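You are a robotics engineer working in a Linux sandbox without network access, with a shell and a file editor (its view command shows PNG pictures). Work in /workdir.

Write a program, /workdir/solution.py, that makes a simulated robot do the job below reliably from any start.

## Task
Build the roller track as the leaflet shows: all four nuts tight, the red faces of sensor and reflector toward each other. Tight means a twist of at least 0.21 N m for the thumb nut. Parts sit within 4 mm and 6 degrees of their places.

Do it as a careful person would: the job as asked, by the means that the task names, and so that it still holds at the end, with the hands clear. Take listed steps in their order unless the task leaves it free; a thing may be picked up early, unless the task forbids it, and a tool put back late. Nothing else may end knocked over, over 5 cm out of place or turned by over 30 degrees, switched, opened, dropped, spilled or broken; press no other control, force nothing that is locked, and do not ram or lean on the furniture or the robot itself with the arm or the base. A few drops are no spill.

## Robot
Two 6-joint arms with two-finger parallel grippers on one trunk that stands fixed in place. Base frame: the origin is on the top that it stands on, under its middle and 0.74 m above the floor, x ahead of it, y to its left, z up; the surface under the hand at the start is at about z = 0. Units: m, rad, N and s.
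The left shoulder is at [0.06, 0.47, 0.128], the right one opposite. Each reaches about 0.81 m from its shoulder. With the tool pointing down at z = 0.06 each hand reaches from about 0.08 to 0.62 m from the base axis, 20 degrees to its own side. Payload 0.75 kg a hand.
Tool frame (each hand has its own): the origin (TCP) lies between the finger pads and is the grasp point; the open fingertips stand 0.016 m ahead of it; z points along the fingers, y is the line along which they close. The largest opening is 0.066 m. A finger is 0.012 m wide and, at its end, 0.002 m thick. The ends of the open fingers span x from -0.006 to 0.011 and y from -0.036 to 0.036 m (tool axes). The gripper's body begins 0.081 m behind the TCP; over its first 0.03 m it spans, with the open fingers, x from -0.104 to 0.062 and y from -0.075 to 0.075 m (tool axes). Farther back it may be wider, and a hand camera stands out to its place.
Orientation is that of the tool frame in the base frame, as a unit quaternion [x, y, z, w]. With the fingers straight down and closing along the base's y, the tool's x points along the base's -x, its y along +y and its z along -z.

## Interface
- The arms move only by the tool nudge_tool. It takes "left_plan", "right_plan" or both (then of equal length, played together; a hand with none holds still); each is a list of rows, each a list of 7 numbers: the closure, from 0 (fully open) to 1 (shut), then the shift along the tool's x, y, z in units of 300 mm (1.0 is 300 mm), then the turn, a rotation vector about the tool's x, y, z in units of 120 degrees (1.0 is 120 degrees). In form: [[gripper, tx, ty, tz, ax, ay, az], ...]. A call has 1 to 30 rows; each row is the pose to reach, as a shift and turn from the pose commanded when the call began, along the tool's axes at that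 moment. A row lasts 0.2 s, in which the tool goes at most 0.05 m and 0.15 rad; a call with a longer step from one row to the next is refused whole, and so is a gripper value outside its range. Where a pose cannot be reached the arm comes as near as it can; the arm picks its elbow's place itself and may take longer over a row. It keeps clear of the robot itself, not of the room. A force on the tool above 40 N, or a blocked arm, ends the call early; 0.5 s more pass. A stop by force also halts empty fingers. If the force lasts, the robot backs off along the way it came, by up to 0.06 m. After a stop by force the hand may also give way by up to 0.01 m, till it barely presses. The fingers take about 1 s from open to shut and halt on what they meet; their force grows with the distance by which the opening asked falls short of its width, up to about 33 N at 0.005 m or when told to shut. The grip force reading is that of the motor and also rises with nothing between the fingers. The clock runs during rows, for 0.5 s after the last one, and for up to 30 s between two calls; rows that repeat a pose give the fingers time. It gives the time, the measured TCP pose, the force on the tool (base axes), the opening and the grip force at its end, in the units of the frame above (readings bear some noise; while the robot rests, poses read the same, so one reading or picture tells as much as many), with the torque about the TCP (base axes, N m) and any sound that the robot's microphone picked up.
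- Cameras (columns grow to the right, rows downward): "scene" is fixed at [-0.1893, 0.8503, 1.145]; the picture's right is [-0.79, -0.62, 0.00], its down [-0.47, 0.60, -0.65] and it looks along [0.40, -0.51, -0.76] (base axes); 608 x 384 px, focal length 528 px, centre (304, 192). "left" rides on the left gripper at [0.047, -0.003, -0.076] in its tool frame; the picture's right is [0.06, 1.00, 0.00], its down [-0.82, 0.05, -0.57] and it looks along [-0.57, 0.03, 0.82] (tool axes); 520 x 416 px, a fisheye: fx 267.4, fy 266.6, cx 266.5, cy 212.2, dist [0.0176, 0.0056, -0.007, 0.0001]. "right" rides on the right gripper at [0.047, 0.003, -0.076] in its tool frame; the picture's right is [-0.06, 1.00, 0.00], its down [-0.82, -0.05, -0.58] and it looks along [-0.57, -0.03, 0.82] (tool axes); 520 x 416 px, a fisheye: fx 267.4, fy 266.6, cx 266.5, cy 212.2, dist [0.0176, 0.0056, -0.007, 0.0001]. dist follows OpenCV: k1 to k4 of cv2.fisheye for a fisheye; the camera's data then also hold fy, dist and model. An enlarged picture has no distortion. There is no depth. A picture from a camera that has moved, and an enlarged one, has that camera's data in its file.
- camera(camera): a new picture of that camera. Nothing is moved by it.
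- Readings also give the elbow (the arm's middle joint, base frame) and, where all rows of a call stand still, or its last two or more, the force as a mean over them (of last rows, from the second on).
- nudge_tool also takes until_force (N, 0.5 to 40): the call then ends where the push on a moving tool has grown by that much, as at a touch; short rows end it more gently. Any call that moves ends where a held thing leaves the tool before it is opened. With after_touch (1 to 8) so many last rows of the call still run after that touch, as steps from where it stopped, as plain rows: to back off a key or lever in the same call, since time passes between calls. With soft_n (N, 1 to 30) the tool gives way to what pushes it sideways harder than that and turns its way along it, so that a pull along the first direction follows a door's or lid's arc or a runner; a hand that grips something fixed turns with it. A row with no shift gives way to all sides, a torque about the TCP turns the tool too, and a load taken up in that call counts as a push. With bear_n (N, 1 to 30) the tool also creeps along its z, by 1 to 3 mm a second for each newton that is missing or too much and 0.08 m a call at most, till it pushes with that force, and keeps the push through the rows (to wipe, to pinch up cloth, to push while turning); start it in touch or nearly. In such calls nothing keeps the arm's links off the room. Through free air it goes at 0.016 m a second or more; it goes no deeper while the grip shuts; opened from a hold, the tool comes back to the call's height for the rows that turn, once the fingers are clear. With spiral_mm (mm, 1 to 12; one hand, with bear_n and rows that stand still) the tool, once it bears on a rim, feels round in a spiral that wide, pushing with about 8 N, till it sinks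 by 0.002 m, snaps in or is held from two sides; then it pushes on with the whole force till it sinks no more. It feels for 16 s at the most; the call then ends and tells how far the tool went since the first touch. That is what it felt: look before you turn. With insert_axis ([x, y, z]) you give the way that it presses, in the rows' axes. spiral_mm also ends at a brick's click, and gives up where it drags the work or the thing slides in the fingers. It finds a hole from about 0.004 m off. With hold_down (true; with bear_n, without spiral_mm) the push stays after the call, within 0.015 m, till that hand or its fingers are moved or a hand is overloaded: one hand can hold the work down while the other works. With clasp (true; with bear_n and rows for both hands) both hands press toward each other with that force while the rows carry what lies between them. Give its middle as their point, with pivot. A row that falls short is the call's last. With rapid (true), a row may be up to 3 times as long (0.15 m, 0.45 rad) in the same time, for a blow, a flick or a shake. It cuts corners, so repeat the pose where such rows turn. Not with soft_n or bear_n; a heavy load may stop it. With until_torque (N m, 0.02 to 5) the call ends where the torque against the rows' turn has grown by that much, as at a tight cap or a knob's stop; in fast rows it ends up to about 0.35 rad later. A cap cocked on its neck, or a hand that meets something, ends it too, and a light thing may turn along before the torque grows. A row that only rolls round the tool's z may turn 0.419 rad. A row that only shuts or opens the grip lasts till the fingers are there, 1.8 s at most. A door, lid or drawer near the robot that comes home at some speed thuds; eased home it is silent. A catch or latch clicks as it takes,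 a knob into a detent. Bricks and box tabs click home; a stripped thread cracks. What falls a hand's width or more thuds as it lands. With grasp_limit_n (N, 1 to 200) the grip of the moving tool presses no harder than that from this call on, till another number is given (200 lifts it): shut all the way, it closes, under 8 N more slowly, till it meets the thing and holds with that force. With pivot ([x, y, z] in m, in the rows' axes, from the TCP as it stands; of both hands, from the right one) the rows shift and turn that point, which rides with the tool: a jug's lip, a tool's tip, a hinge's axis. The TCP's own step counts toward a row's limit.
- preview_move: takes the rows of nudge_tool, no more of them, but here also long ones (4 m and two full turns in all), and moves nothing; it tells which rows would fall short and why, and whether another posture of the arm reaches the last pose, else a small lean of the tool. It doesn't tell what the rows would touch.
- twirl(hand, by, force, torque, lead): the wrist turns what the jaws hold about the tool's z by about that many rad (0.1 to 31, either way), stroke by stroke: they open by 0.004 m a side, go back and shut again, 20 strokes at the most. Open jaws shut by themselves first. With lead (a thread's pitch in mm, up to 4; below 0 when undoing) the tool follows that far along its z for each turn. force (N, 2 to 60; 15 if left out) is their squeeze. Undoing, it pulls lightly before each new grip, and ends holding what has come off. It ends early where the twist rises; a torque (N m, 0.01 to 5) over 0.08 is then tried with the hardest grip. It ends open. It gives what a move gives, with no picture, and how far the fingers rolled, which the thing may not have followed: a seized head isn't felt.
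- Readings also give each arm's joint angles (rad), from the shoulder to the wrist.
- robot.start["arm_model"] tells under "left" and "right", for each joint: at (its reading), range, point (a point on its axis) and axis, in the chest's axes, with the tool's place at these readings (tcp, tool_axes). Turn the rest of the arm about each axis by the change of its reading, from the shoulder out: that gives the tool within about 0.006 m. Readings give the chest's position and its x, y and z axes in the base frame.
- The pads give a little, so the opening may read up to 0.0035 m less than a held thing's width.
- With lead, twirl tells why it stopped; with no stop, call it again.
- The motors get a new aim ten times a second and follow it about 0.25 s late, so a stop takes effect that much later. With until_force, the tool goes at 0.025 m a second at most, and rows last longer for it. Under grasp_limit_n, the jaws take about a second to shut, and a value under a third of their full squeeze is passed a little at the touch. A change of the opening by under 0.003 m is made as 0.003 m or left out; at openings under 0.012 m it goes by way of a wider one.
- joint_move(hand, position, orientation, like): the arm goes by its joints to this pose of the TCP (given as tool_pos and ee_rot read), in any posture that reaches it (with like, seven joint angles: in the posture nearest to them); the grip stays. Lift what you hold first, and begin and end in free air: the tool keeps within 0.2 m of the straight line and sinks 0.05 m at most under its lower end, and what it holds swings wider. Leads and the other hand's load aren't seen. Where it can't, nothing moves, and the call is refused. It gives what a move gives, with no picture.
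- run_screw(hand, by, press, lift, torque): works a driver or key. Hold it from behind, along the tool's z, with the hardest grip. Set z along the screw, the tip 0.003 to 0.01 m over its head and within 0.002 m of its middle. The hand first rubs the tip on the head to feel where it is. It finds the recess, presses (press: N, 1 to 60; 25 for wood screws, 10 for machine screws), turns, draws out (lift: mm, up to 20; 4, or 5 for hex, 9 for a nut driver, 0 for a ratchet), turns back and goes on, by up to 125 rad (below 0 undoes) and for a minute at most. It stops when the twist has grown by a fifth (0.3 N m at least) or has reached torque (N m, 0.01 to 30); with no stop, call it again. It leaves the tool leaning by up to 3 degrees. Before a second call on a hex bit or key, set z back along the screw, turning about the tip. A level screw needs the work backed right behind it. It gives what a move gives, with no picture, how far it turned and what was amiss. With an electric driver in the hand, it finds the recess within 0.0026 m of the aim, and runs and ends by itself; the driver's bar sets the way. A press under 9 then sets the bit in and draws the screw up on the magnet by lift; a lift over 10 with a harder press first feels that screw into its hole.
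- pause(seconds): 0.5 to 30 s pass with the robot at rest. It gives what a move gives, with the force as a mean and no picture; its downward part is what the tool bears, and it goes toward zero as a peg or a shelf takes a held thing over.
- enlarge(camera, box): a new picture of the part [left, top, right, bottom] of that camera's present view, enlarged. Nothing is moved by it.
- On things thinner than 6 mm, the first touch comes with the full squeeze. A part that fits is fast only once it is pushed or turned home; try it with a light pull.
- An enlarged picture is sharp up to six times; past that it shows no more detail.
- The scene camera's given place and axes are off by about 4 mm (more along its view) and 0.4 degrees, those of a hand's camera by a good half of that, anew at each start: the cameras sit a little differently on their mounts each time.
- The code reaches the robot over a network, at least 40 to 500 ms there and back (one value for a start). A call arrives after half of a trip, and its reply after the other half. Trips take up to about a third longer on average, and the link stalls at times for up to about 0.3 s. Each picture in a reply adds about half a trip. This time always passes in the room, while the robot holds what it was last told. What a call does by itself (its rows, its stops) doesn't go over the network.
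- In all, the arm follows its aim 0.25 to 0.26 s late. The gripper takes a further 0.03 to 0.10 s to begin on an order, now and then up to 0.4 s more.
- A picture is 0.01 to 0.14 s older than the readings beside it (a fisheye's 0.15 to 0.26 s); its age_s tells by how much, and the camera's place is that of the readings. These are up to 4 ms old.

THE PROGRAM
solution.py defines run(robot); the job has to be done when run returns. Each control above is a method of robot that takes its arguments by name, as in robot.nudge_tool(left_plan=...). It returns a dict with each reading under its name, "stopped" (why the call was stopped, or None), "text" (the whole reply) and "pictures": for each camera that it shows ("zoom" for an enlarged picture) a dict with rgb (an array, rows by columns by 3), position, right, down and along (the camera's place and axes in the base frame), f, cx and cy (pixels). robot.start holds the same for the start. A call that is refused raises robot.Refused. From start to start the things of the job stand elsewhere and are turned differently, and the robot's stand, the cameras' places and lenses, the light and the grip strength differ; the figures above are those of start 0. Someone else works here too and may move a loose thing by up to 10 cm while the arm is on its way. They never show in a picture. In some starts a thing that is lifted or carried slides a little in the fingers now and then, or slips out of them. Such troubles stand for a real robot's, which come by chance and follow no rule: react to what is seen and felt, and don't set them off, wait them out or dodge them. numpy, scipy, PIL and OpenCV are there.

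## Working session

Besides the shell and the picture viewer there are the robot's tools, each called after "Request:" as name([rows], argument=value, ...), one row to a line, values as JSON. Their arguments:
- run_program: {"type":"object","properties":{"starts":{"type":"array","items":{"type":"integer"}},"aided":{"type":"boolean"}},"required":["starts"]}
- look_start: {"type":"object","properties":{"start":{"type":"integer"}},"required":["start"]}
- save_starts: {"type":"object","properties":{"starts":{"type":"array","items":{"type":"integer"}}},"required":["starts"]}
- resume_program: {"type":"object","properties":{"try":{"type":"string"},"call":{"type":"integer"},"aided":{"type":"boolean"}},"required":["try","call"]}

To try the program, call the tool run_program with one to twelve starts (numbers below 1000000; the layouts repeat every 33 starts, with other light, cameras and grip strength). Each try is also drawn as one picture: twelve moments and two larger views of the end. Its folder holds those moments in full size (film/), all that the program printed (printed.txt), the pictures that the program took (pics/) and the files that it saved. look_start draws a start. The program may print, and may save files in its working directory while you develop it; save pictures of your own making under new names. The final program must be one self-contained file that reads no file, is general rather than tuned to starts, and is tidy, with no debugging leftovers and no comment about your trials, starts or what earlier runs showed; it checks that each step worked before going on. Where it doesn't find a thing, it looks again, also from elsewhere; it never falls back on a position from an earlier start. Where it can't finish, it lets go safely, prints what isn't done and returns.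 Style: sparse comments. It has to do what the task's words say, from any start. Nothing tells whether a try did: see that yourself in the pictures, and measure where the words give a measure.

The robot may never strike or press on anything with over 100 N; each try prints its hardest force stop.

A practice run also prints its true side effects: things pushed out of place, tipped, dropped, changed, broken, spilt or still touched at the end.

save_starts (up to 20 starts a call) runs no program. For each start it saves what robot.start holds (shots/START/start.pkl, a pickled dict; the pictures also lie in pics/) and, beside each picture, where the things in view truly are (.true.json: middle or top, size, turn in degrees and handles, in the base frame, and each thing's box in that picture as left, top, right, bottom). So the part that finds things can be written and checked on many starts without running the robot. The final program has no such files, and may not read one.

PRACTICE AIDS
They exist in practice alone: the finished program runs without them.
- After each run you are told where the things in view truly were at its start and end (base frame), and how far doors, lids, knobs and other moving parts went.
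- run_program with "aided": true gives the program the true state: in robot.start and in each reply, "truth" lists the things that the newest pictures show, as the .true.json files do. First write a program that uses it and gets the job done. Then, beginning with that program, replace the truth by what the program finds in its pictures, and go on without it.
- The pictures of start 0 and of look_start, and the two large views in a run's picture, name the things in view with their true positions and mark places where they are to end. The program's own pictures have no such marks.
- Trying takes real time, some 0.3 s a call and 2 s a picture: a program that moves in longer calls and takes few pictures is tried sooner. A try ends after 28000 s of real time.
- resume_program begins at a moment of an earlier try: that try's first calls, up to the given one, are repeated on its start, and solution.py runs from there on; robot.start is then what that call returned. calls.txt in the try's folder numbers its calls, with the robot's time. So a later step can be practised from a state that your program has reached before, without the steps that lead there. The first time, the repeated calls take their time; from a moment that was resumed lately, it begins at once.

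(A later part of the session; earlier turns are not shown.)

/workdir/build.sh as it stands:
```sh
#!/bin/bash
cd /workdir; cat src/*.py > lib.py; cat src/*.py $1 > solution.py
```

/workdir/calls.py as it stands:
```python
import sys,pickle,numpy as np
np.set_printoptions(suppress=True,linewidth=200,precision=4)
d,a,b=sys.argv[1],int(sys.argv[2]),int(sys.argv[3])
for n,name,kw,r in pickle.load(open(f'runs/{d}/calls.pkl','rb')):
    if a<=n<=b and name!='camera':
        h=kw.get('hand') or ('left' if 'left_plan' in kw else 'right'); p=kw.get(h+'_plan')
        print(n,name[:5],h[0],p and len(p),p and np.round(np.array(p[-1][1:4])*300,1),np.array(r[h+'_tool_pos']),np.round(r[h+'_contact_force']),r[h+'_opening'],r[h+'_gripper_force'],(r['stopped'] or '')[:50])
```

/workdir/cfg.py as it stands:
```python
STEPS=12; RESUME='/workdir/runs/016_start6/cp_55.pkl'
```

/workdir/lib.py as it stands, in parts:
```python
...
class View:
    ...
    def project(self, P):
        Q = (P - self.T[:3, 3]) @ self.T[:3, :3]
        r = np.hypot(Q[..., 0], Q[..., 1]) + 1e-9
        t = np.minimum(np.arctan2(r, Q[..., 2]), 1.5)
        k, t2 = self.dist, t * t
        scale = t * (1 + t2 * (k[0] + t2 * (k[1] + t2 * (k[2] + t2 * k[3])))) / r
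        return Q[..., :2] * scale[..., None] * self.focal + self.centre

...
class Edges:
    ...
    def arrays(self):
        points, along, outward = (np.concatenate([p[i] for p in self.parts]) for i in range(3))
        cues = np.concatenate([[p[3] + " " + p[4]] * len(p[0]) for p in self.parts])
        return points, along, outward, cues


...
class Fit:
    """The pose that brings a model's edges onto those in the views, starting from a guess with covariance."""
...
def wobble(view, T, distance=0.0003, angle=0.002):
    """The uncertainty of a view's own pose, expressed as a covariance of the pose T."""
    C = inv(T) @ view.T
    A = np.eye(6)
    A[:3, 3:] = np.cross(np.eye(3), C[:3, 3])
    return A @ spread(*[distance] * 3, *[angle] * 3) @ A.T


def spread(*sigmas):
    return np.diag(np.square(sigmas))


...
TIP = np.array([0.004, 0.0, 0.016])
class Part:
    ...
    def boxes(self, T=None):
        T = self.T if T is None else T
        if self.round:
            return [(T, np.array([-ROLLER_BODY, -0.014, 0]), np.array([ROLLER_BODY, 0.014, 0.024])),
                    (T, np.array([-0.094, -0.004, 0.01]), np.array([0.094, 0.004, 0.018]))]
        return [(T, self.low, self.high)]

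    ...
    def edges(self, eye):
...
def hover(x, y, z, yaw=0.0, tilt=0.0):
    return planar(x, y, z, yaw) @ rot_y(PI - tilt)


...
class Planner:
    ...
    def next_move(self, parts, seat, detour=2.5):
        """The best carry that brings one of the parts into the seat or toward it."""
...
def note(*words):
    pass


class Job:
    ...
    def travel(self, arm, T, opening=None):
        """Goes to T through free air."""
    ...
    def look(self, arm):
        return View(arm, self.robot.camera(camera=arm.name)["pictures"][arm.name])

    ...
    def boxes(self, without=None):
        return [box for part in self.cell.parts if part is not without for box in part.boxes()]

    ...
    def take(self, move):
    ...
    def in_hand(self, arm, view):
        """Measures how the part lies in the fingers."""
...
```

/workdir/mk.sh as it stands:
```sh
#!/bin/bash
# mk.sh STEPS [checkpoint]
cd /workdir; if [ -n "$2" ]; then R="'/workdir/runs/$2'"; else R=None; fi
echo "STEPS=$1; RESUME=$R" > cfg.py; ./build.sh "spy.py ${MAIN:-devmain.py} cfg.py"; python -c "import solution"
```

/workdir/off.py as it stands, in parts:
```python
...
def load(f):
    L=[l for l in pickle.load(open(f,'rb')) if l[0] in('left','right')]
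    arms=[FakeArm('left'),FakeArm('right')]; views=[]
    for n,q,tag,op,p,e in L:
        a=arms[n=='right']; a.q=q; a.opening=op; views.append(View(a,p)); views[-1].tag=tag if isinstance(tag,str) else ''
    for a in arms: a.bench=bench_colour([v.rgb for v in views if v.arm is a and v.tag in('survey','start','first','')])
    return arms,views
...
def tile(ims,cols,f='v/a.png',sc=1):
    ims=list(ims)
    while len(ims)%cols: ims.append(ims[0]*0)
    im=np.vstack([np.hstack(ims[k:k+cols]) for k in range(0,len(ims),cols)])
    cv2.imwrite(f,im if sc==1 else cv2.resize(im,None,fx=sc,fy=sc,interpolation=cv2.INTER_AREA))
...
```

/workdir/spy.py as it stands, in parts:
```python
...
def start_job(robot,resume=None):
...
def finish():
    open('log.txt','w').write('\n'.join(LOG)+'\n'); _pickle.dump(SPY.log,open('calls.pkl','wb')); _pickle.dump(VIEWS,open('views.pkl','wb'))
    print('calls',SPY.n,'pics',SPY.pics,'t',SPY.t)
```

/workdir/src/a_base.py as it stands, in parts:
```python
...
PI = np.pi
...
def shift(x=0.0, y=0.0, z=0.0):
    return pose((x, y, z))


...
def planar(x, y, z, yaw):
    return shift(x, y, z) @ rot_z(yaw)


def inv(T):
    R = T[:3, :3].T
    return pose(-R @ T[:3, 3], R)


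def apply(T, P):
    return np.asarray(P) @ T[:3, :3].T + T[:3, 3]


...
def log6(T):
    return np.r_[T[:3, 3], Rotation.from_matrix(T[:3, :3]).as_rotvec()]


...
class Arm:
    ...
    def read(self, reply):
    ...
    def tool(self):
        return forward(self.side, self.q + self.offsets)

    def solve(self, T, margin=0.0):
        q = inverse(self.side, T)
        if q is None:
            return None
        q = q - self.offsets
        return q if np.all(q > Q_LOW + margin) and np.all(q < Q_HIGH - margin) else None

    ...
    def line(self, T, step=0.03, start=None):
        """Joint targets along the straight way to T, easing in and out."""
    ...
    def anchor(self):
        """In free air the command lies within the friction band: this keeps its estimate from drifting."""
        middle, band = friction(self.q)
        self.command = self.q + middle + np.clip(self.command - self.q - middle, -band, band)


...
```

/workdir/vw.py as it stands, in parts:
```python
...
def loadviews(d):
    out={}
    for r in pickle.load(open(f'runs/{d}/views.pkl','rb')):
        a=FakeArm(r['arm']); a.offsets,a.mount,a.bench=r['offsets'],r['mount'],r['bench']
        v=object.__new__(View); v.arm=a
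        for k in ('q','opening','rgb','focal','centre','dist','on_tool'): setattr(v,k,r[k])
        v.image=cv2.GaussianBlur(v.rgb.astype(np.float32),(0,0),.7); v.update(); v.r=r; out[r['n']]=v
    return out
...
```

View /workdir/v/a.png

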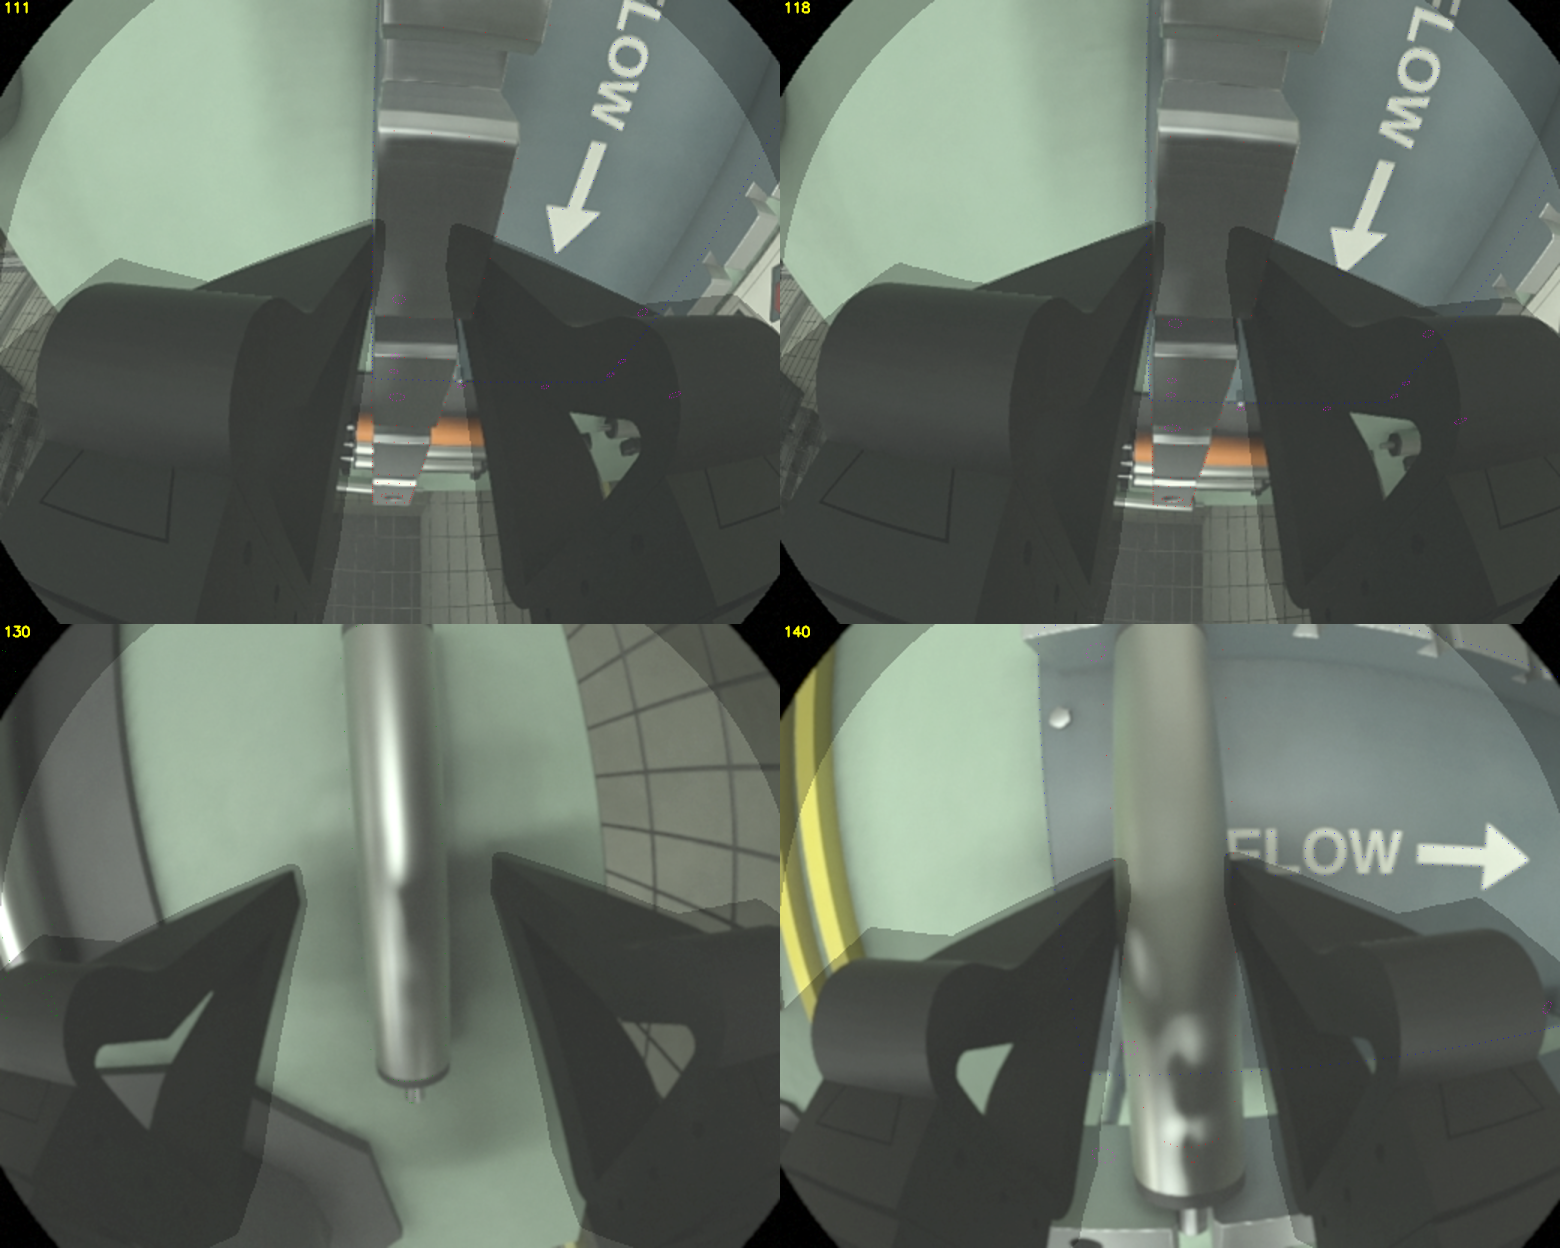

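```bash
cd /workdir && sed -n '1,3p;54,57p;97,100p' runs/017_start6/calls.txt | cut -c1-150; python calls.py 017_start6 106 120; python - <<'E'
import pickle
L=pickle.load(open('/workdir/runs/017_start6/calls.pkl','rb'))
r=[l for l in L if l[0]==117][0][3]
print(r.keys()); print(r['text'][:900])
E
```

```text
1 1.4 s nudge_tool
2 1.5 s camera
3 3.1 s nudge_tool
54 80.1 s camera
55 82.0 s nudge_tool
56 101.4 s nudge_tool
57 102.8 s nudge_tool
97 169.9 s nudge_tool
98 170.0 s camera
99 174.9 s nudge_tool
100 178.5 s nudge_tool
106 nudge l 2 [0. 0. 0.] [0.3531 0.1473 0.0277] [-1.  0.  2.] 0.0178 19.9 
107 nudge l 4 [-17.8  -4.1 -51.9] [0.3485 0.15   0.0638] [  2.  -2. -13.] 0.0178 20.1 
108 nudge l 5 [-29.9   2.1 -69.9] [0.3561 0.1508 0.1392] [  2.  -3. -10.] 0.0178 19.8 
109 nudge l 19 [ 100.6 -208.8  -16.7] [ 0.2601 -0.0558  0.1349] [-7. 18. -7.] 0.0178 20.3 
110 nudge l 3 [ 5.3 -1.6 21.9] [ 0.2592 -0.0587  0.1174] [ 1. -2.  1.] 0.0178 20.1 
112 nudge l 5 [4.9 3.7 7.2] [ 0.2623 -0.0564  0.108 ] [ 1. -4.  0.] 0.0178 20.3 
113 nudge l 3 [-3.9 -3.  -3.6] [ 0.2593 -0.0575  0.1081] [-6. 18. -7.] 0.0178 20.6 
114 nudge l 3 [ -3.    1.  -12.3] [ 0.2583 -0.0579  0.1104] [ 0. -2. -7.] 0.0178 20.3 
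115 nudge l 3 [0.7 1.4 0.8] [ 0.259  -0.0593  0.1092] [  5. -14.  -5.] 0.0178 20.1 
116 nudge l 3 [ 1.5  0.9 -0.5] [ 0.2606 -0.0568  0.1092] [ 1. -3. -7.] 0.0178 19.8 
117 nudge l 6 [ 7.3 -3.5 27. ] [ 0.2617 -0.0583  0.1022] [ 1. -2.  8.] 0.0178 19.8 
119 nudge l 13 [16.5 -4.  59.6] [ 0.2613 -0.0662  0.0578] [ 3. -7. 18.] 0.0137 19.8 
dict_keys(['stopped', 'text', 'time_s', 'left_tool_pos', 'left_ee_rot', 'left_contact_force', 'left_mean force', 'left_moment', 'left_opening', 'left_gripper_force', 'left_joint angles', 'left_elbow', 'right_tool_pos', 'right_ee_rot', 'right_contact_force', 'right_mean force', 'right_moment', 'right_opening', 'right_gripper_force', 'right_joint angles', 'right_elbow', "left joints allow a turn about the tool's z of", 'chest position', 'chest axes', 'truth'])
time_s: 201.7
left_tool_pos: [0.2617, -0.0583, 0.1022]
left_ee_rot: [0.7, 0.702, -0.078, 0.106]
left_contact_force: [1.4, -1.7, 7.7]
left_mean force: [1.8, -2.27, 8.16]
left_moment: [0.4, 0.22, -0.06]
left_opening: 0.0178
left_gripper_force: 19.8
left_joint angles: [1.185, 0.6, 0.0, 1.127, 0.065, 1.159, -0.403]
left_elbow: [0.1422, 0.267, 0.3421]
right_tool_pos: [0.2956, -0.4468, 0.2585]
right_ee_rot: [0.006, 1.0, 0.018, -0.003]
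right_contact_force: [2.5, -0.4, 1.5]
right_mean force: [2.73, 0.71, 0.73]
right_moment: [0.04, -0.07, -0.01]
right_opening: 0.0298
right_gripper_force: 0.0
right_joint angles: [0.066, -0.398, 0.0, 1.866, 0.038, 1.677, 0.08]
right_elbow: [-0.0008, -0.4739, 0.4279]
left joints allow a turn about the tool's z of: [2.618, -3.316]
chest position: [0.0, -0.0, 0.128]
chest axes: [[1.0, 0.0, 0.0001], [0.0, 1.0, 0.0], [-0.0001, 0.0, 1.0]]
```

```bash
cd /workdir && cat > exp5.py <<'E'
def run(robot):
    import traceback
    job=start_job(robot,RESUME); rng=np.random.default_rng(STEPS)
    try:
        seat=[s for s in job.seats if not s.part][0]
        move=Planner(job.cell,job.arms).next_move([p for p in job.cell.parts if p.kind==seat.kind and not p.fitted],seat)
        job.take(move); arm,part=move.arm,move.part
        job.travel(arm,move.put.top)
        depth=seat.mouth-move.T[2,3]; S=dict(fix=np.eye(4))
        at=lambda z,o=np.eye(4): S['fix']@shift(z=depth+z)@move.T@o@arm.held[1]
        def ends():
            E=apply(inv(S['fix']@shift(z=depth)@move.T)@arm.tool@inv(arm.held[1]),[[-.125,0,0],[.125,0,0]])*1e3
            return E.ravel()
        def see():
            v=job.look(arm); n=len(LOG); job.in_hand(arm,v); del LOG[n:]
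            f=Fit([v],plate_edges,job.cell.plate,wobble(v,job.cell.plate,.001,.003),(5,3,2),job.boxes())
            S['fix']=f.T@inv(job.cell.plate); return ends()
        job.move(arm,arm.line(at(.012)),rest=2); see()
        for k in range(22):
            o=planar(*rng.uniform(-.0028,.0028,2)*(k>3),0,rng.normal()*.006*(k>3))
            job.move(arm,arm.line(at(.003,o),.004),rest=2)
            a=see(); f0=arm.force
            job.move(arm,arm.line(at(-.004,o),.002),free=False,rest=2)
            b=see(); note(k,'above',a,'probe',b,arm.force-f0)
            if max(b[2],b[5])>-1.8:
                path=[arm.solve(at(-.004,o@planar(r*np.cos(t),r*np.sin(t),0,2*r*np.sin(t*.43)))) for t,r in zip(np.arange(28)*PI/3,np.interp(np.arange(28),(0,22,24,27),(.001,.004,.004,0)))]
                job.move(arm,path,free=False,rest=2)
                note('   wiggle',see(),arm.force-f0)
            job.move(arm,arm.line(at(.008,o),.004),free=False,rest=1); arm.anchor()
    except Exception as e:
        note(traceback.format_exc()[-700:]); print('EXC',repr(e))
    finish()
E
MAIN=exp5.py ./mk.sh 1 017_start6/cp_98.pkl
```

```text
(no output)
```

Request:
resume_program(try="017_start6", call=98)

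```text
start 6: the program ran to its end; ended at 399 s after 145 calls; force stops 0; side effects: rt rail0 is still touched; picture: runs/018_start6/film.png
truly, at the start (base frame, m): slotted rail middle [0.354, 0.154, 0.02], turned 0.0 degrees; guide strip middle [0.402, 0.242, 0.008], turned 1.0 degrees; slotted rail middle [0.444, 0.203, 0.02], turned -179.0 degrees; guide strip middle [0.372, 0.287, 0.008], turned -1.0 degrees; plain roller middle [0.3, -0.452, 0.024], turned -93.0 degrees; plain roller middle [0.232, -0.615, 0.014], turned 82.0 degrees; plain roller middle [0.595, -0.376, 0.014], turned -87.0 degrees; brake roller middle [0.305, -0.356, 0.024], turned -93.0 degrees; plain roller middle [0.302, -0.404, 0.024], turned -93.0 degrees; light sensor middle [0.497, 0.369, 0.038], turned -102.0 degrees; reflector middle [0.403, 0.379, 0.038], turned -139.0 degrees; end stop middle [0.316, 0.357, 0.031], turned 71.0 degrees; thumb nut middle [0.607, -0.469, 0.009], turned -127.0 degrees; thumb nut middle [0.477, -0.222, 0.009], turned -97.0 degrees; thumb nut middle [0.507, -0.441, 0.009], turned -5.0 degrees; roller cradle middle [0.302, -0.404, 0.014], turned -93.0 degrees
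truly, at the end (base frame, m): slotted rail middle [0.265, -0.055, 0.101], turned -91.0 degrees; guide strip middle [0.402, 0.242, 0.008], turned 1.0 degrees; slotted rail middle [0.127, -0.003, 0.009], turned -89.0 degrees; guide strip middle [0.372, 0.287, 0.008], turned -1.0 degrees; plain roller middle [0.3, -0.452, 0.024], turned -93.0 degrees; plain roller middle [0.232, -0.615, 0.014], turned 82.0 degrees; plain roller middle [0.595, -0.376, 0.014], turned -87.0 degrees; brake roller middle [0.305, -0.356, 0.024], turned -93.0 degrees; plain roller middle [0.302, -0.404, 0.024], turned -93.0 degrees; light sensor middle [0.497, 0.369, 0.038], turned -102.0 degrees; reflector middle [0.403, 0.379, 0.038], turned -139.0 degrees; end stop middle [0.316, 0.357, 0.031], turned 71.0 degrees; thumb nut middle [0.607, -0.469, 0.009], turned -127.0 degrees; thumb nut middle [0.477, -0.222, 0.009], turned -97.0 degrees; thumb nut middle [0.529, -0.507, 0.009], turned 78.0 degrees; thumb nut middle [0.507, -0.441, 0.009], turned -5.0 degrees
calls 243 pics 58 t 398.5
```

```bash
cd /workdir && cat runs/018_start6/log.txt | cut -c1-200
```

```text
101 refine rail 108 0.8 [ 0.2  1.  -0.1  0.  -0.3  0.8]
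103 refine rail 113 0.75 [-0.1  0.1  0.7  0.  -2.2  0.2]
105 grip [ 0.4 -1.4  0.5 -3.7  3.1 -0.7] 0.03 0.03
106 opening 0.0178
115 0 above [-124.6   -0.1    0.7  125.4   -0.1    2.5] probe [-124.9   -0.3   -5.9  125.1   -0.9   -5.2] [-1.5  4.8 -2.3]
120 1 above [-125.4   -1.1    5.3  124.6    1.     4.2] probe [-123.1    0.3   -1.6  126.9    1.1   -0.5] [-4.5 11.7  5.6]
122    wiggle [-122.4    1.    -3.1  127.6    1.6   -1.1] [-5.5 13.9 -5. ]
127 2 above [-126.    -0.2    3.1  124.     0.2    2.2] probe [-124.1   -0.8   -2.   125.9   -0.8   -0.4] [ 1.7 -4.5  4.3]
129    wiggle [-121.2   -0.7   -0.9  128.8    0.1    3. ] [  7.9 -17.6  -3.4]
134 3 above [-123.2    1.     7.5  126.8    1.2    9.4] probe [-123.7    1.2   -5.   126.3   -0.    -2.3] [-7.3 24.2  1.9]
139 4 above [-125.8    0.2    3.8  124.2    0.4    3.8] probe [-126.     4.3   -1.1  124.     1.4    1.3] [-8.2 20.1  4.2]
141    wiggle [-124.6    5.    -4.7  125.3    3.    -0.2] [-6.2 15.6 -6. ]
146 5 above [-124.9   -0.5    3.6  125.1   -1.3    4.4] probe [-125.    -4.2   -2.   125.    -2.6   -2.2] [-0.7  0.6  0.5]
151 6 above [-125.7   -0.6    5.1  124.3   -1.6    6.6] probe [-125.9   -1.2   -4.8  124.1    0.2   -1.8] [-4.2 11.2  8.8]
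156 7 above [-127.5    1.7    8.1  122.5    4.1    9. ] probe [-124.9   -3.2   -3.1  125.1   -2.4   -2.2] [  6.1 -13.7   7.7]
161 8 above [-123.7   -1.2    4.3  126.3   -0.     5.3] probe [-121.3    2.8   -4.5  128.6    1.5   -1.6] [ 3.2 -4.6  5.3]
163    wiggle [-119.4    4.    -3.4  130.6    1.9   -1.8] [  8.9 -17.   -5.1]
168 9 above [-124.5   -0.4    4.3  125.5    1.2    7.3] probe [-126.2   -3.2   -1.   123.8   -2.    -2. ] [-10.5  24.7   2.6]
170    wiggle [-124.6   -2.    -4.2  125.4   -1.6   -1.8] [-6.9 14.4 -5.8]
175 10 above [-128.3    1.6    7.1  121.7    1.2    7.1] probe [-124.8   -0.3   -5.2  125.2   -0.9   -4.7] [ 0.4 -2.5 -1.3]
180 11 above [-123.    -2.4    7.2  127.    -1.6    7.7] probe [-124.9    4.6   -1.5  125.     0.1   -6.9] [  5.6 -14.    6.5]
182    wiggle [-124.3    7.3   -1.1  125.5   -0.4   -8.4] [ 14.4 -33.    3.3]
187 12 above [-122.9   -1.7    3.4  127.1   -1.8    3.3] probe [-124.5   -2.1   -0.4  125.5   -2.2    0.1] [-3.2  5.9  0.8]
189    wiggle [-125.1    1.6    0.5  124.9   -0.3    0.6] [-11.3  29.   -4.3]
194 13 above [-123.5    0.6    7.3  126.5   -0.1    5.4] probe [-124.1    4.    -3.4  125.9   -0.2   -3.9] [ 3.9 -6.4  5.1]
199 14 above [-122.6   -0.5    5.1  127.4   -0.4    4.5] probe [-123.7   -0.1    0.1  126.3   -0.2   -3.4] [-2.3  2.7  1.2]
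201    wiggle [-126.     5.4   -2.8  124.     0.2    0.7] [-2.3 10.2  3. ]
206 15 above [-125.8    2.4    5.2  124.2    0.1    4.3] probe [-126.9    6.2   -4.5  123.     0.9   -2.4] [ 1.7 -3.1  4.2]
211 16 above [-125.2    4.9    3.1  124.7    0.5    4.4] probe [-125.8    5.1   -4.6  124.2    5.7   -5.9] [ 0.  -2.1  3.3]
216 17 above [-124.7    1.7    3.3  125.3    4.     5. ] probe [-125.9    3.2   -3.   124.1    0.1    0.6] [-10.8  25.8   2.7]
218    wiggle [-127.7    3.8   -0.7  122.2   -0.4   -5.4] [-7.3 14.8 -4. ]
223 18 above [-125.9   -1.8    5.6  124.1   -0.8    3.6] probe [-127.2    0.8   -0.7  122.8    3.4   -0.7] [-0.7  3.7  1.9]
225    wiggle [-127.8    3.3   -1.9  122.2    5.4   -1. ] [-5.2 16.3 -3.2]
230 19 above [-125.7    3.     7.2  124.3    3.6    7.8] probe [-127.5    5.5   -3.8  122.5    7.9   -3.7] [  7.8 -16.3   9. ]
235 20 above [-126.2    2.2    3.7  123.8    5.5    3.3] probe [-127.8    2.3   -2.7  122.2    3.2   -1.3] [-1.7  8.1  0. ]
237    wiggle [-127.6    2.4   -3.8  122.4   -2.8   -1.6] [-8.9 20.3 -8. ]
242 21 above [-126.2    1.2    7.4  123.8   -1.4    8.5] probe [-128.     5.2   -6.4  122.     8.6   -7. ] [ 3.5 -4.3  3.5]
```

View /workdir/runs/018_start6/film.png

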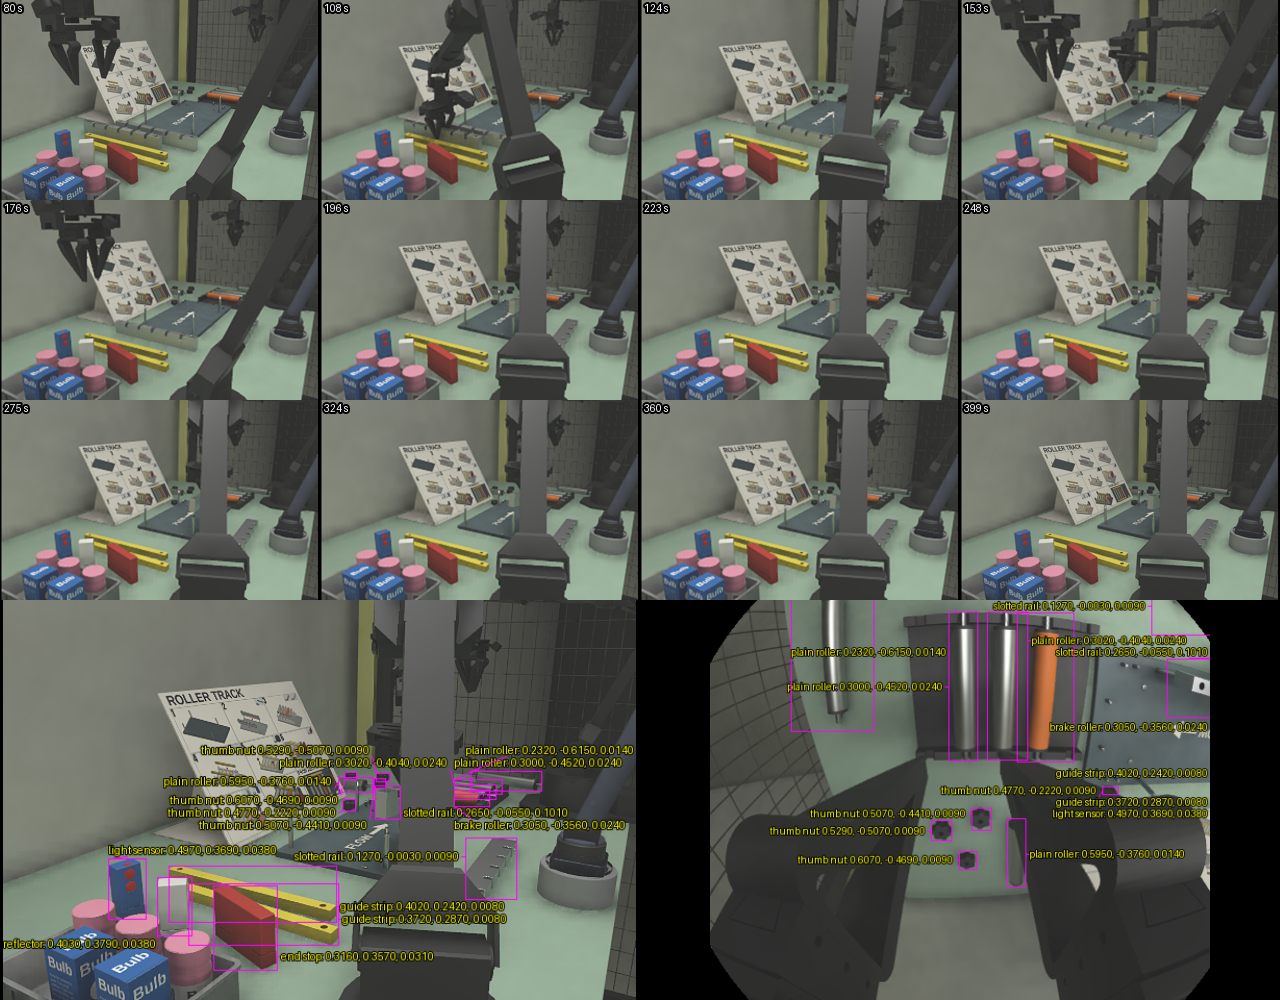

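```bash
cd /workdir && cat > t40.py <<'E'
from vw import *
V=loadviews('018_start6'); ns=[n for n in V if V[n].r['held']]
h0=V[ns[0]].r['held'][1]; part=Part('rail',np.eye(4))
L={l[0]:l for l in pickle.load(open('runs/018_start6/calls.pkl','rb'))}
for n in ns:
    v=V[n]; tips=h0@shift(*TIP); A=np.zeros((6,6)); A[:3,:3]=A[3:,3:]=tips[:3,:3]; A[:3,3:]=np.cross(np.eye(3),tips[:3,3])@tips[:3,:3]
    g=v.tool@inv(h0); f=Fit([v],part.edges,g,A@spread(.004,.0007,.004,.006,.06,.008)@A.T,(16,12,8,5,3))
    P=v.r['plate']; p=Fit([v],plate_edges,P,wobble(v,P,.001,.003),(5,3,2),part.boxes(f.T))
    E=apply(inv(p.T@shift(0,-.088,.08))@f.T,[[-.125,0,0],[.125,0,0]])*1e3; E=E[np.argsort(E[:,0])]-[[-125,0,0],[125,0,0]]
    print(n,len(L[n-1][2]['left_plan']),'%.2f %.2f'%(f.score,p.score),E.ravel(),log6(inv(g)@f.T)*1e3,L[n-1][3]['left_opening'])
E
python t40.py | cut -c1-140
```

```text
111 3 0.70 0.95 [ 2.7  1.7 11.5  2.7  0.9 14.7] [  1.3   0.2  -0.6  -0.8 -12.2  -2.2] 0.0178
113 6 0.65 0.95 [-0.7 -0.8  2.9 -0.7  0.2  2.5] [ 0.4 -0.1  0.3  0.4 -3.7  1.2] 0.0178
115 6 0.60 0.95 [-2.3 -1.4 -0.9 -2.4 -0.2 -7.7] [-0.5 -0.2  0.4  0.1 12.2  4.1] 0.0178
118 3 0.64 0.94 [-0.7 -1.   5.8 -0.7  1.3  4.1] [  1.7   0.2  -0.7  -0.7 -14.5  -2. ] 0.0178
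120 8 0.70 0.95 [ 1.7  0.5 -1.3  1.7  1.4 -0.5] [  1.6   0.4  -0.9  -1.  -12.2  -2.6] 0.0178
122 30 0.71 0.93 [ 2.5  1.3 -2.9  2.5  1.9 -1. ] [  1.9   0.3  -0.8  -0.9 -13.7  -2.9] 0.0178
125 4 0.69 0.94 [-1.  -0.   3.2 -1.   0.5  2.4] [  1.9   0.1  -0.8  -0.6 -13.3  -1.8] 0.0178
127 7 0.67 0.95 [-0.4 -1.4  0.6 -0.4 -0.2 -1. ] [ 0.7 -0.1 -0.1 -0.3 -2.4  1.8] 0.0178
129 30 0.69 0.92 [ 3.5 -0.6 -0.3  3.5  0.6  2.9] [  1.3   0.2  -0.5  -0.9 -18.5   0.4] 0.0178
132 5 0.68 0.95 [1.7 1.2 7.9 1.6 1.7 9.5] [  1.6   0.2  -0.6  -1.  -19.7   0.1] 0.0178
134 11 0.68 0.94 [ 1.1  1.6 -4.6  1.1  0.5 -2.4] [  2.3   0.3  -0.9  -1.1 -24.7  -0.5] 0.0178
137 4 0.70 0.94 [-1.   0.6  4.3 -1.   1.1  3.6] [  2.    0.3  -0.9  -1.  -24.9  -0.5] 0.0178
139 8 0.69 0.94 [-1.4  4.8 -0.1 -1.5  2.2  0.7] [  1.8   0.4  -1.   -1.1 -25.6  -1.7] 0.0178
141 30 0.55 0.95 [-2.3  5.2  0.9 -2.3  4.1 -3.5] [-0.3  0.3  0.2 -0.6 -8.2 -0.4] 0.0178
144 5 0.59 0.94 [-3.1 -1.8 10.6 -3.3  0.2  0.9] [-0.7 -0.   0.5 -0.6 -3.5  7. ] 0.0178
146 8 0.62 0.94 [-2.4 -5.   3.6 -2.6 -1.7 -4.8] [-0.1 -0.2 -0.2  0.  -9.9  4.3] 0.0178
149 4 0.60 0.93 [-3.9 -1.8 12.1 -4.1 -0.1  3. ] [-0.8 -0.3  0.3 -0.2 -8.9  7.1] 0.0178
151 9 0.59 0.93 [-3.6 -2.2  1.1 -3.7  1.7 -4.8] [ -0.3  -0.1   0.2  -0.7 -18.3   6.3] 0.0178
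154 3 0.58 0.96 [-5.   2.1 13.7 -5.1  5.   5.9] [ -0.1   0.1  -0.   -0.1 -19.4  -0.5] 0.0178
156 11 0.61 0.94 [-2.3 -3.5  2.2 -2.4 -1.5 -5. ] [ -0.2  -0.1  -0.1  -0.1 -21.2   4.3] 0.0178
159 4 0.61 0.94 [-1.4 -2.2 10.3 -1.6  1.4  2.2] [ -0.1  -0.2   0.3  -0.4 -22.7   6.6] 0.0178
161 8 0.64 0.93 [-0.1  3.2  4.3 -0.4  2.6 -7.4] [-1.   0.3  0.3 -0.7 -9.7  1.1] 0.0178
163 30 0.65 0.93 [ 2.2  4.5  4.7  1.9  3.  -7.4] [ -0.6   0.5   0.2  -1.1 -12.7   0.9] 0.0178
166 5 0.59 0.93 [-2.3 -0.3 10.6 -2.4  2.4  4. ] [ -0.2   0.2   0.4  -0.9 -33.1   2.5] 0.0178
168 9 0.65 0.94 [-3.6 -3.8  4.2 -3.7 -0.7 -4.6] [  0.1  -0.3   0.3  -0.1 -32.5   5.9] 0.0178
170 30 0.61 0.94 [-2.3 -3.   1.9 -2.4 -0.3 -4.6] [  0.   -0.5   0.4   0.2 -35.2   8.1] 0.0178
173 5 0.57 0.92 [-5.7  0.9 12.5 -5.8  2.9  4.3] [  0.   -0.1  -0.2  -0.7 -37.4   6.2] 0.0178
175 10 0.63 0.93 [-2.3 -0.8  0.2 -2.4  0.7 -7.5] [  0.2  -0.3   0.1  -0.3 -35.5   5.6] 0.0178
178 4 0.72 0.89 [ 0.7 -1.9 17.7 -0.2 -1.  -3.4] [ 1.5  0.2 -1.5 -1.1 25.2  5.2] 0.0178
180 10 0.63 0.94 [-2.3  5.4  4.2 -2.7  1.1 -9.5] [  0.3   0.1  -0.5  -0.2 -14.4  -2.3] 0.0178
182 30 0.72 0.93 [ 0.1  7.8  0.5 -0.2  0.9 -8.8] [  2.6   0.2  -1.8   0.1 -19.   -7. ] 0.0178
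185 3 0.49 0.93 [-0.  -2.2  7.9 -0.2  0.7  0.5] [ 1.3  0.4 -1.3 -1.2  5.  -0.5] 0.0178
187 8 0.45 0.93 [-0.7 -2.5  2.1 -0.8  0.5 -2.2] [ 1.6  0.2 -2.  -0.3 -2.7 -2. ] 0.0178
189 30 0.45 0.93 [-0.5  2.3  1.4 -0.5  1.   0.2] [  2.7   0.4  -1.9  -0.2 -15.7  -6.5] 0.0178
192 5 0.50 0.93 [1.1 1.3 8.1 1.1 0.9 5.4] [ 3.6  0.2 -1.1 -0.3 -7.  -3.9] 0.0178
194 9 0.42 0.93 [-1.8  4.3 -4.4 -1.9  1.5 -1.1] [  2.9   0.2  -1.7  -0.1 -31.2  -3.1] 0.0178
197 5 0.44 0.94 [ 0.8 -0.8  8.   0.8  1.5  4.6] [ 3.7  0.5 -1.8 -1.3 14.2 -0.7] 0.0178
199 9 0.44 0.92 [-0.7  1.  -2.5 -0.7  0.6  0.7] [  4.2   0.2  -3.1  -0.2 -11.9  -3.9] 0.0178
201 30 0.37 0.94 [-7.5  5.4 -1.6 -7.6  2.   2.3] [ 0.2  0.1 -2.6  0.  -9.3 -3. ] 0.0178
204 5 0.45 0.94 [-5.9  3.4  2.9 -6.   1.1  6.7] [  3.3   0.4  -3.7   0.2 -32.6  -6.3] 0.0178
206 8 0.32 0.96 [-10.2   5.2  -0.5 -10.3   2.8   2.2] [  0.1  -0.5   0.4   2.3 -24.9 -10.1] 0.018
209 4 0.28 0.95 [-8.9  1.8  9.1 -9.   5.   5.1] [  0.6  -0.3  -1.    0.7 -14.6  -1.5] 0.0181
211 8 0.28 0.94 [-12.5   1.2   8.7 -13.1   9.6  -7.9] [-2.8 -0.7  1.   1.7 25.7 -2.7] 0.0186
214 5 0.25 0.95 [-8.4 -1.7 10.2 -8.7  8.2  5.6] [  0.4  -0.5  -0.6   1.3 -10.1  -1.6] 0.0184
216 8 0.36 0.95 [-12.1  -2.7  10.  -12.6   6.6  -2.6] [-1.8 -1.   0.3  2.3 19.7 -1.5] 0.0184
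218 30 0.25 0.95 [-13.2  -1.7  11.4 -13.8   7.1  -4.5] [-2.6 -0.5  1.   1.5 16.5 -3.2] 0.0184
221 4 0.27 0.94 [-8.3 -6.1 10.3 -8.6  5.7  5.9] [ 1.1 -0.4 -1.4  1.2 -8.9 -2.4] 0.0183
223 9 0.26 0.94 [-11.4  -3.6   6.9 -11.8   9.3   3.2] [-0.7 -0.5  0.9  1.6 -4.1 -4.8] 0.0187
225 30 0.23 0.96 [-10.8  -1.3   4.  -11.2  12.6   2.2] [ 0.5 -0.1 -0.3 -0.1 -7.8  1.6] 0.0189
228 5 0.28 0.95 [ -9.8  -2.1  17.3 -10.2  10.   11.3] [-0.7 -0.6  1.8  1.5  7.7 -0.7] 0.0187
230 11 0.27 0.95 [-12.   -0.1   7.5 -12.8  15.7  -3.4] [-1.2  0.1  0.6 -1.  25.4  6.3] 0.0193
233 4 0.19 0.94 [-9.4 -2.  11.7 -9.9 12.   4.8] [ 0.1 -0.2 -0.1  0.9  6.3 -3.9] 0.0191
235 8 0.26 0.95 [-11.2  -2.6   4.  -11.5   9.2   2.1] [ 0.2 -0.7  0.2  1.8 -5.7 -2.2] 0.0187
237 30 0.30 0.94 [-8.7 -2.1 -1.9 -8.8  3.6  2.7] [  2.5  -0.7  -1.7   1.6 -28.6  -1.4] 0.0181
240 4 0.31 0.96 [-8.8 -3.4 15.3 -8.9  3.8 11. ] [ 0.9 -0.8  0.8  2.1 -9.5 -3.8] 0.0183
242 11 0.24 0.94 [-10.9   0.3   3.3 -11.7  14.7  -9.9] [ 0.3 -0.3 -1.3  0.7 19.1  0.3] 0.0193
```

```bash
cd /workdir && cat > t41.py <<'E'
from vw import *
V=loadviews('018_start6'); ns=[n for n in V if V[n].r['held']]
h0=V[ns[0]].r['held'][1]; part=Part('rail',np.eye(4)); ims=[]
for n in (111,115,144,178,211,242):
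    v=V[n]; sc=3
    im=np.clip((v.rgb/v.arm.bench)**.7*[150,170,150]*1.5,0,255).astype('u1')[...,::-1].copy(); im=cv2.resize(im,None,fx=sc,fy=sc,interpolation=cv2.INTER_CUBIC)
    for u in v.project(apply(v.tool@inv(h0),part.edges(apply(h0@inv(v.tool),v.T[:3,3])).arrays()[0])): cv2.circle(im,tuple(np.int32(np.round((u+.5)*sc-.5))),1,(0,0,255),-1)
    ims.append(im[:350*sc,235*sc:365*sc])
tile(ims,6,sc=.8)
E
python t41.py
```

```text
(no output)
```

View /workdir/v/a.png

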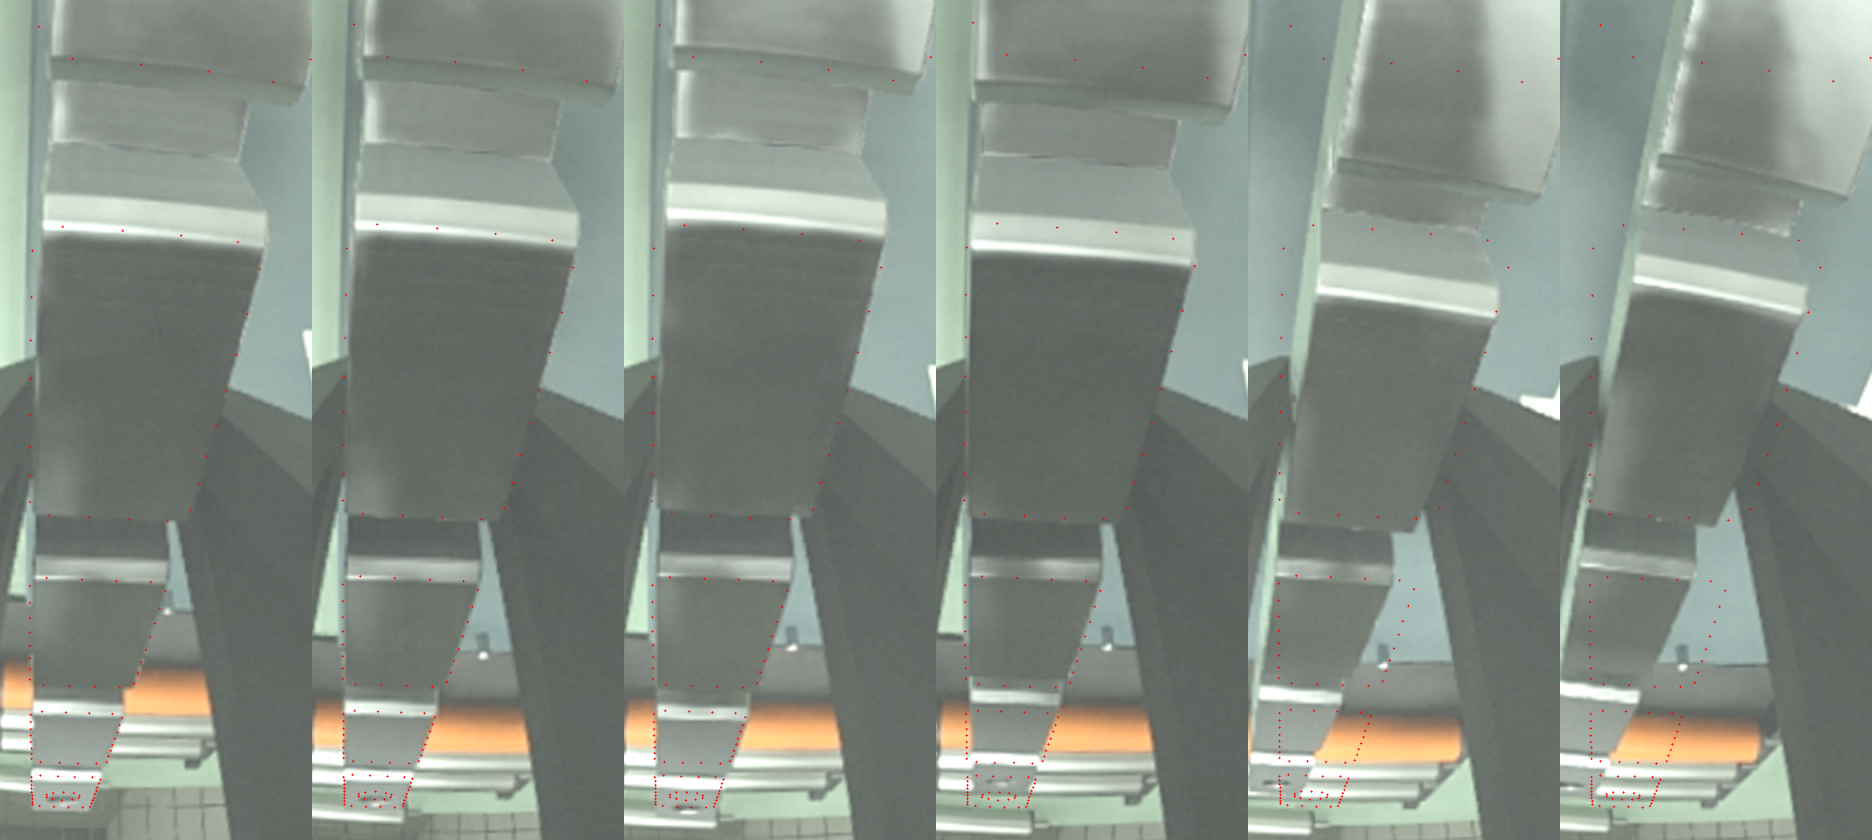

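```bash
cd /workdir
cat > exp6.py <<'E'
def run(robot):
    job=start_job(robot,RESUME); arm=job.arms[0]; R=job.robot
    job.travel(arm,hover(.33,.1,.2,PI/2))
    def go(tag,rows,n,**kw):
        D=[]
        for k in range(n):
            q=arm.q; T=arm.tool
            r=R.nudge_tool(left_plan=[[0]+[x/300 for x in row[:3]]+[x/2094 for x in row[3:]] for row in rows],**kw); arm.read(r)
            D.append(np.r_[log6(inv(T)@arm.tool)*1e3,(arm.q-q)*1e3])
        D=np.array(D); note(tag,'mean',D[3:].mean(0),'sd',D[3:].std(0))
        note('   x',D[:,0],'\n   y',D[:,1],'\n   z',D[:,2])
    z=lambda *v:list(v)+[0]*(6-len(v))
    go('zero',[z()],10)
    go('down3 1row',[z(0,0,3)],14)
    go('zero',[z()],6)
    go('down1 1row',[z(0,0,1)],14)
    go('down3 6row',[z(0,0,.5*i) for i in range(1,7)],14)
    go('up3',[z(0,0,-3)],24)
    go('diag',[z(1,1,2)],14)
    go('diag until',[z(1,1,2)],14,until_force=30)
    finish()
E
MAIN=exp6.py ./mk.sh 1 016_start6/cp_55.pkl
```

```text
(no output)
```

Request:
resume_program(try="016_start6", call=55)

```text
start 6: the program ran to its end; ended at 186 s after 111 calls; force stops 0; side effects: none; picture: runs/019_start6/film.png
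truly, at the start (base frame, m): slotted rail middle [0.354, 0.154, 0.02], turned 0.0 degrees; guide strip middle [0.402, 0.242, 0.008], turned 1.0 degrees; slotted rail middle [0.444, 0.203, 0.02], turned -179.0 degrees; guide strip middle [0.372, 0.287, 0.008], turned -1.0 degrees; plain roller middle [0.3, -0.452, 0.024], turned -93.0 degrees; plain roller middle [0.232, -0.615, 0.014], turned 82.0 degrees; plain roller middle [0.595, -0.376, 0.014], turned -87.0 degrees; brake roller middle [0.305, -0.356, 0.024], turned -93.0 degrees; plain roller middle [0.302, -0.404, 0.024], turned -93.0 degrees; light sensor middle [0.497, 0.369, 0.038], turned -102.0 degrees; reflector middle [0.403, 0.379, 0.038], turned -139.0 degrees; end stop middle [0.316, 0.357, 0.031], turned 71.0 degrees; thumb nut middle [0.607, -0.469, 0.009], turned -127.0 degrees; thumb nut middle [0.477, -0.222, 0.009], turned -97.0 degrees; thumb nut middle [0.507, -0.441, 0.009], turned -5.0 degrees; roller cradle middle [0.302, -0.404, 0.014], turned -93.0 degrees
truly, at the end (base frame, m): slotted rail middle [0.354, 0.154, 0.02], turned 0.0 degrees; guide strip middle [0.402, 0.242, 0.008], turned 1.0 degrees; slotted rail middle [0.444, 0.203, 0.02], turned -179.0 degrees; guide strip middle [0.372, 0.287, 0.008], turned -1.0 degrees; plain roller middle [0.3, -0.452, 0.024], turned -93.0 degrees; plain roller middle [0.232, -0.615, 0.014], turned 82.0 degrees; plain roller middle [0.595, -0.376, 0.014], turned -87.0 degrees; brake roller middle [0.305, -0.356, 0.024], turned -93.0 degrees; plain roller middle [0.302, -0.404, 0.024], turned -93.0 degrees; light sensor middle [0.497, 0.369, 0.038], turned -102.0 degrees; reflector middle [0.403, 0.379, 0.038], turned -139.0 degrees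; end stop middle [0.316, 0.357, 0.031], turned 71.0 degrees; thumb nut middle [0.607, -0.469, 0.009], turned -127.0 degrees; thumb nut middle [0.477, -0.222, 0.009], turned -97.0 degrees; thumb nut middle [0.529, -0.507, 0.009], turned 78.0 degrees; thumb nut middle [0.507, -0.441, 0.009], turned -5.0 degrees
calls 166 pics 0 t 186.1
```

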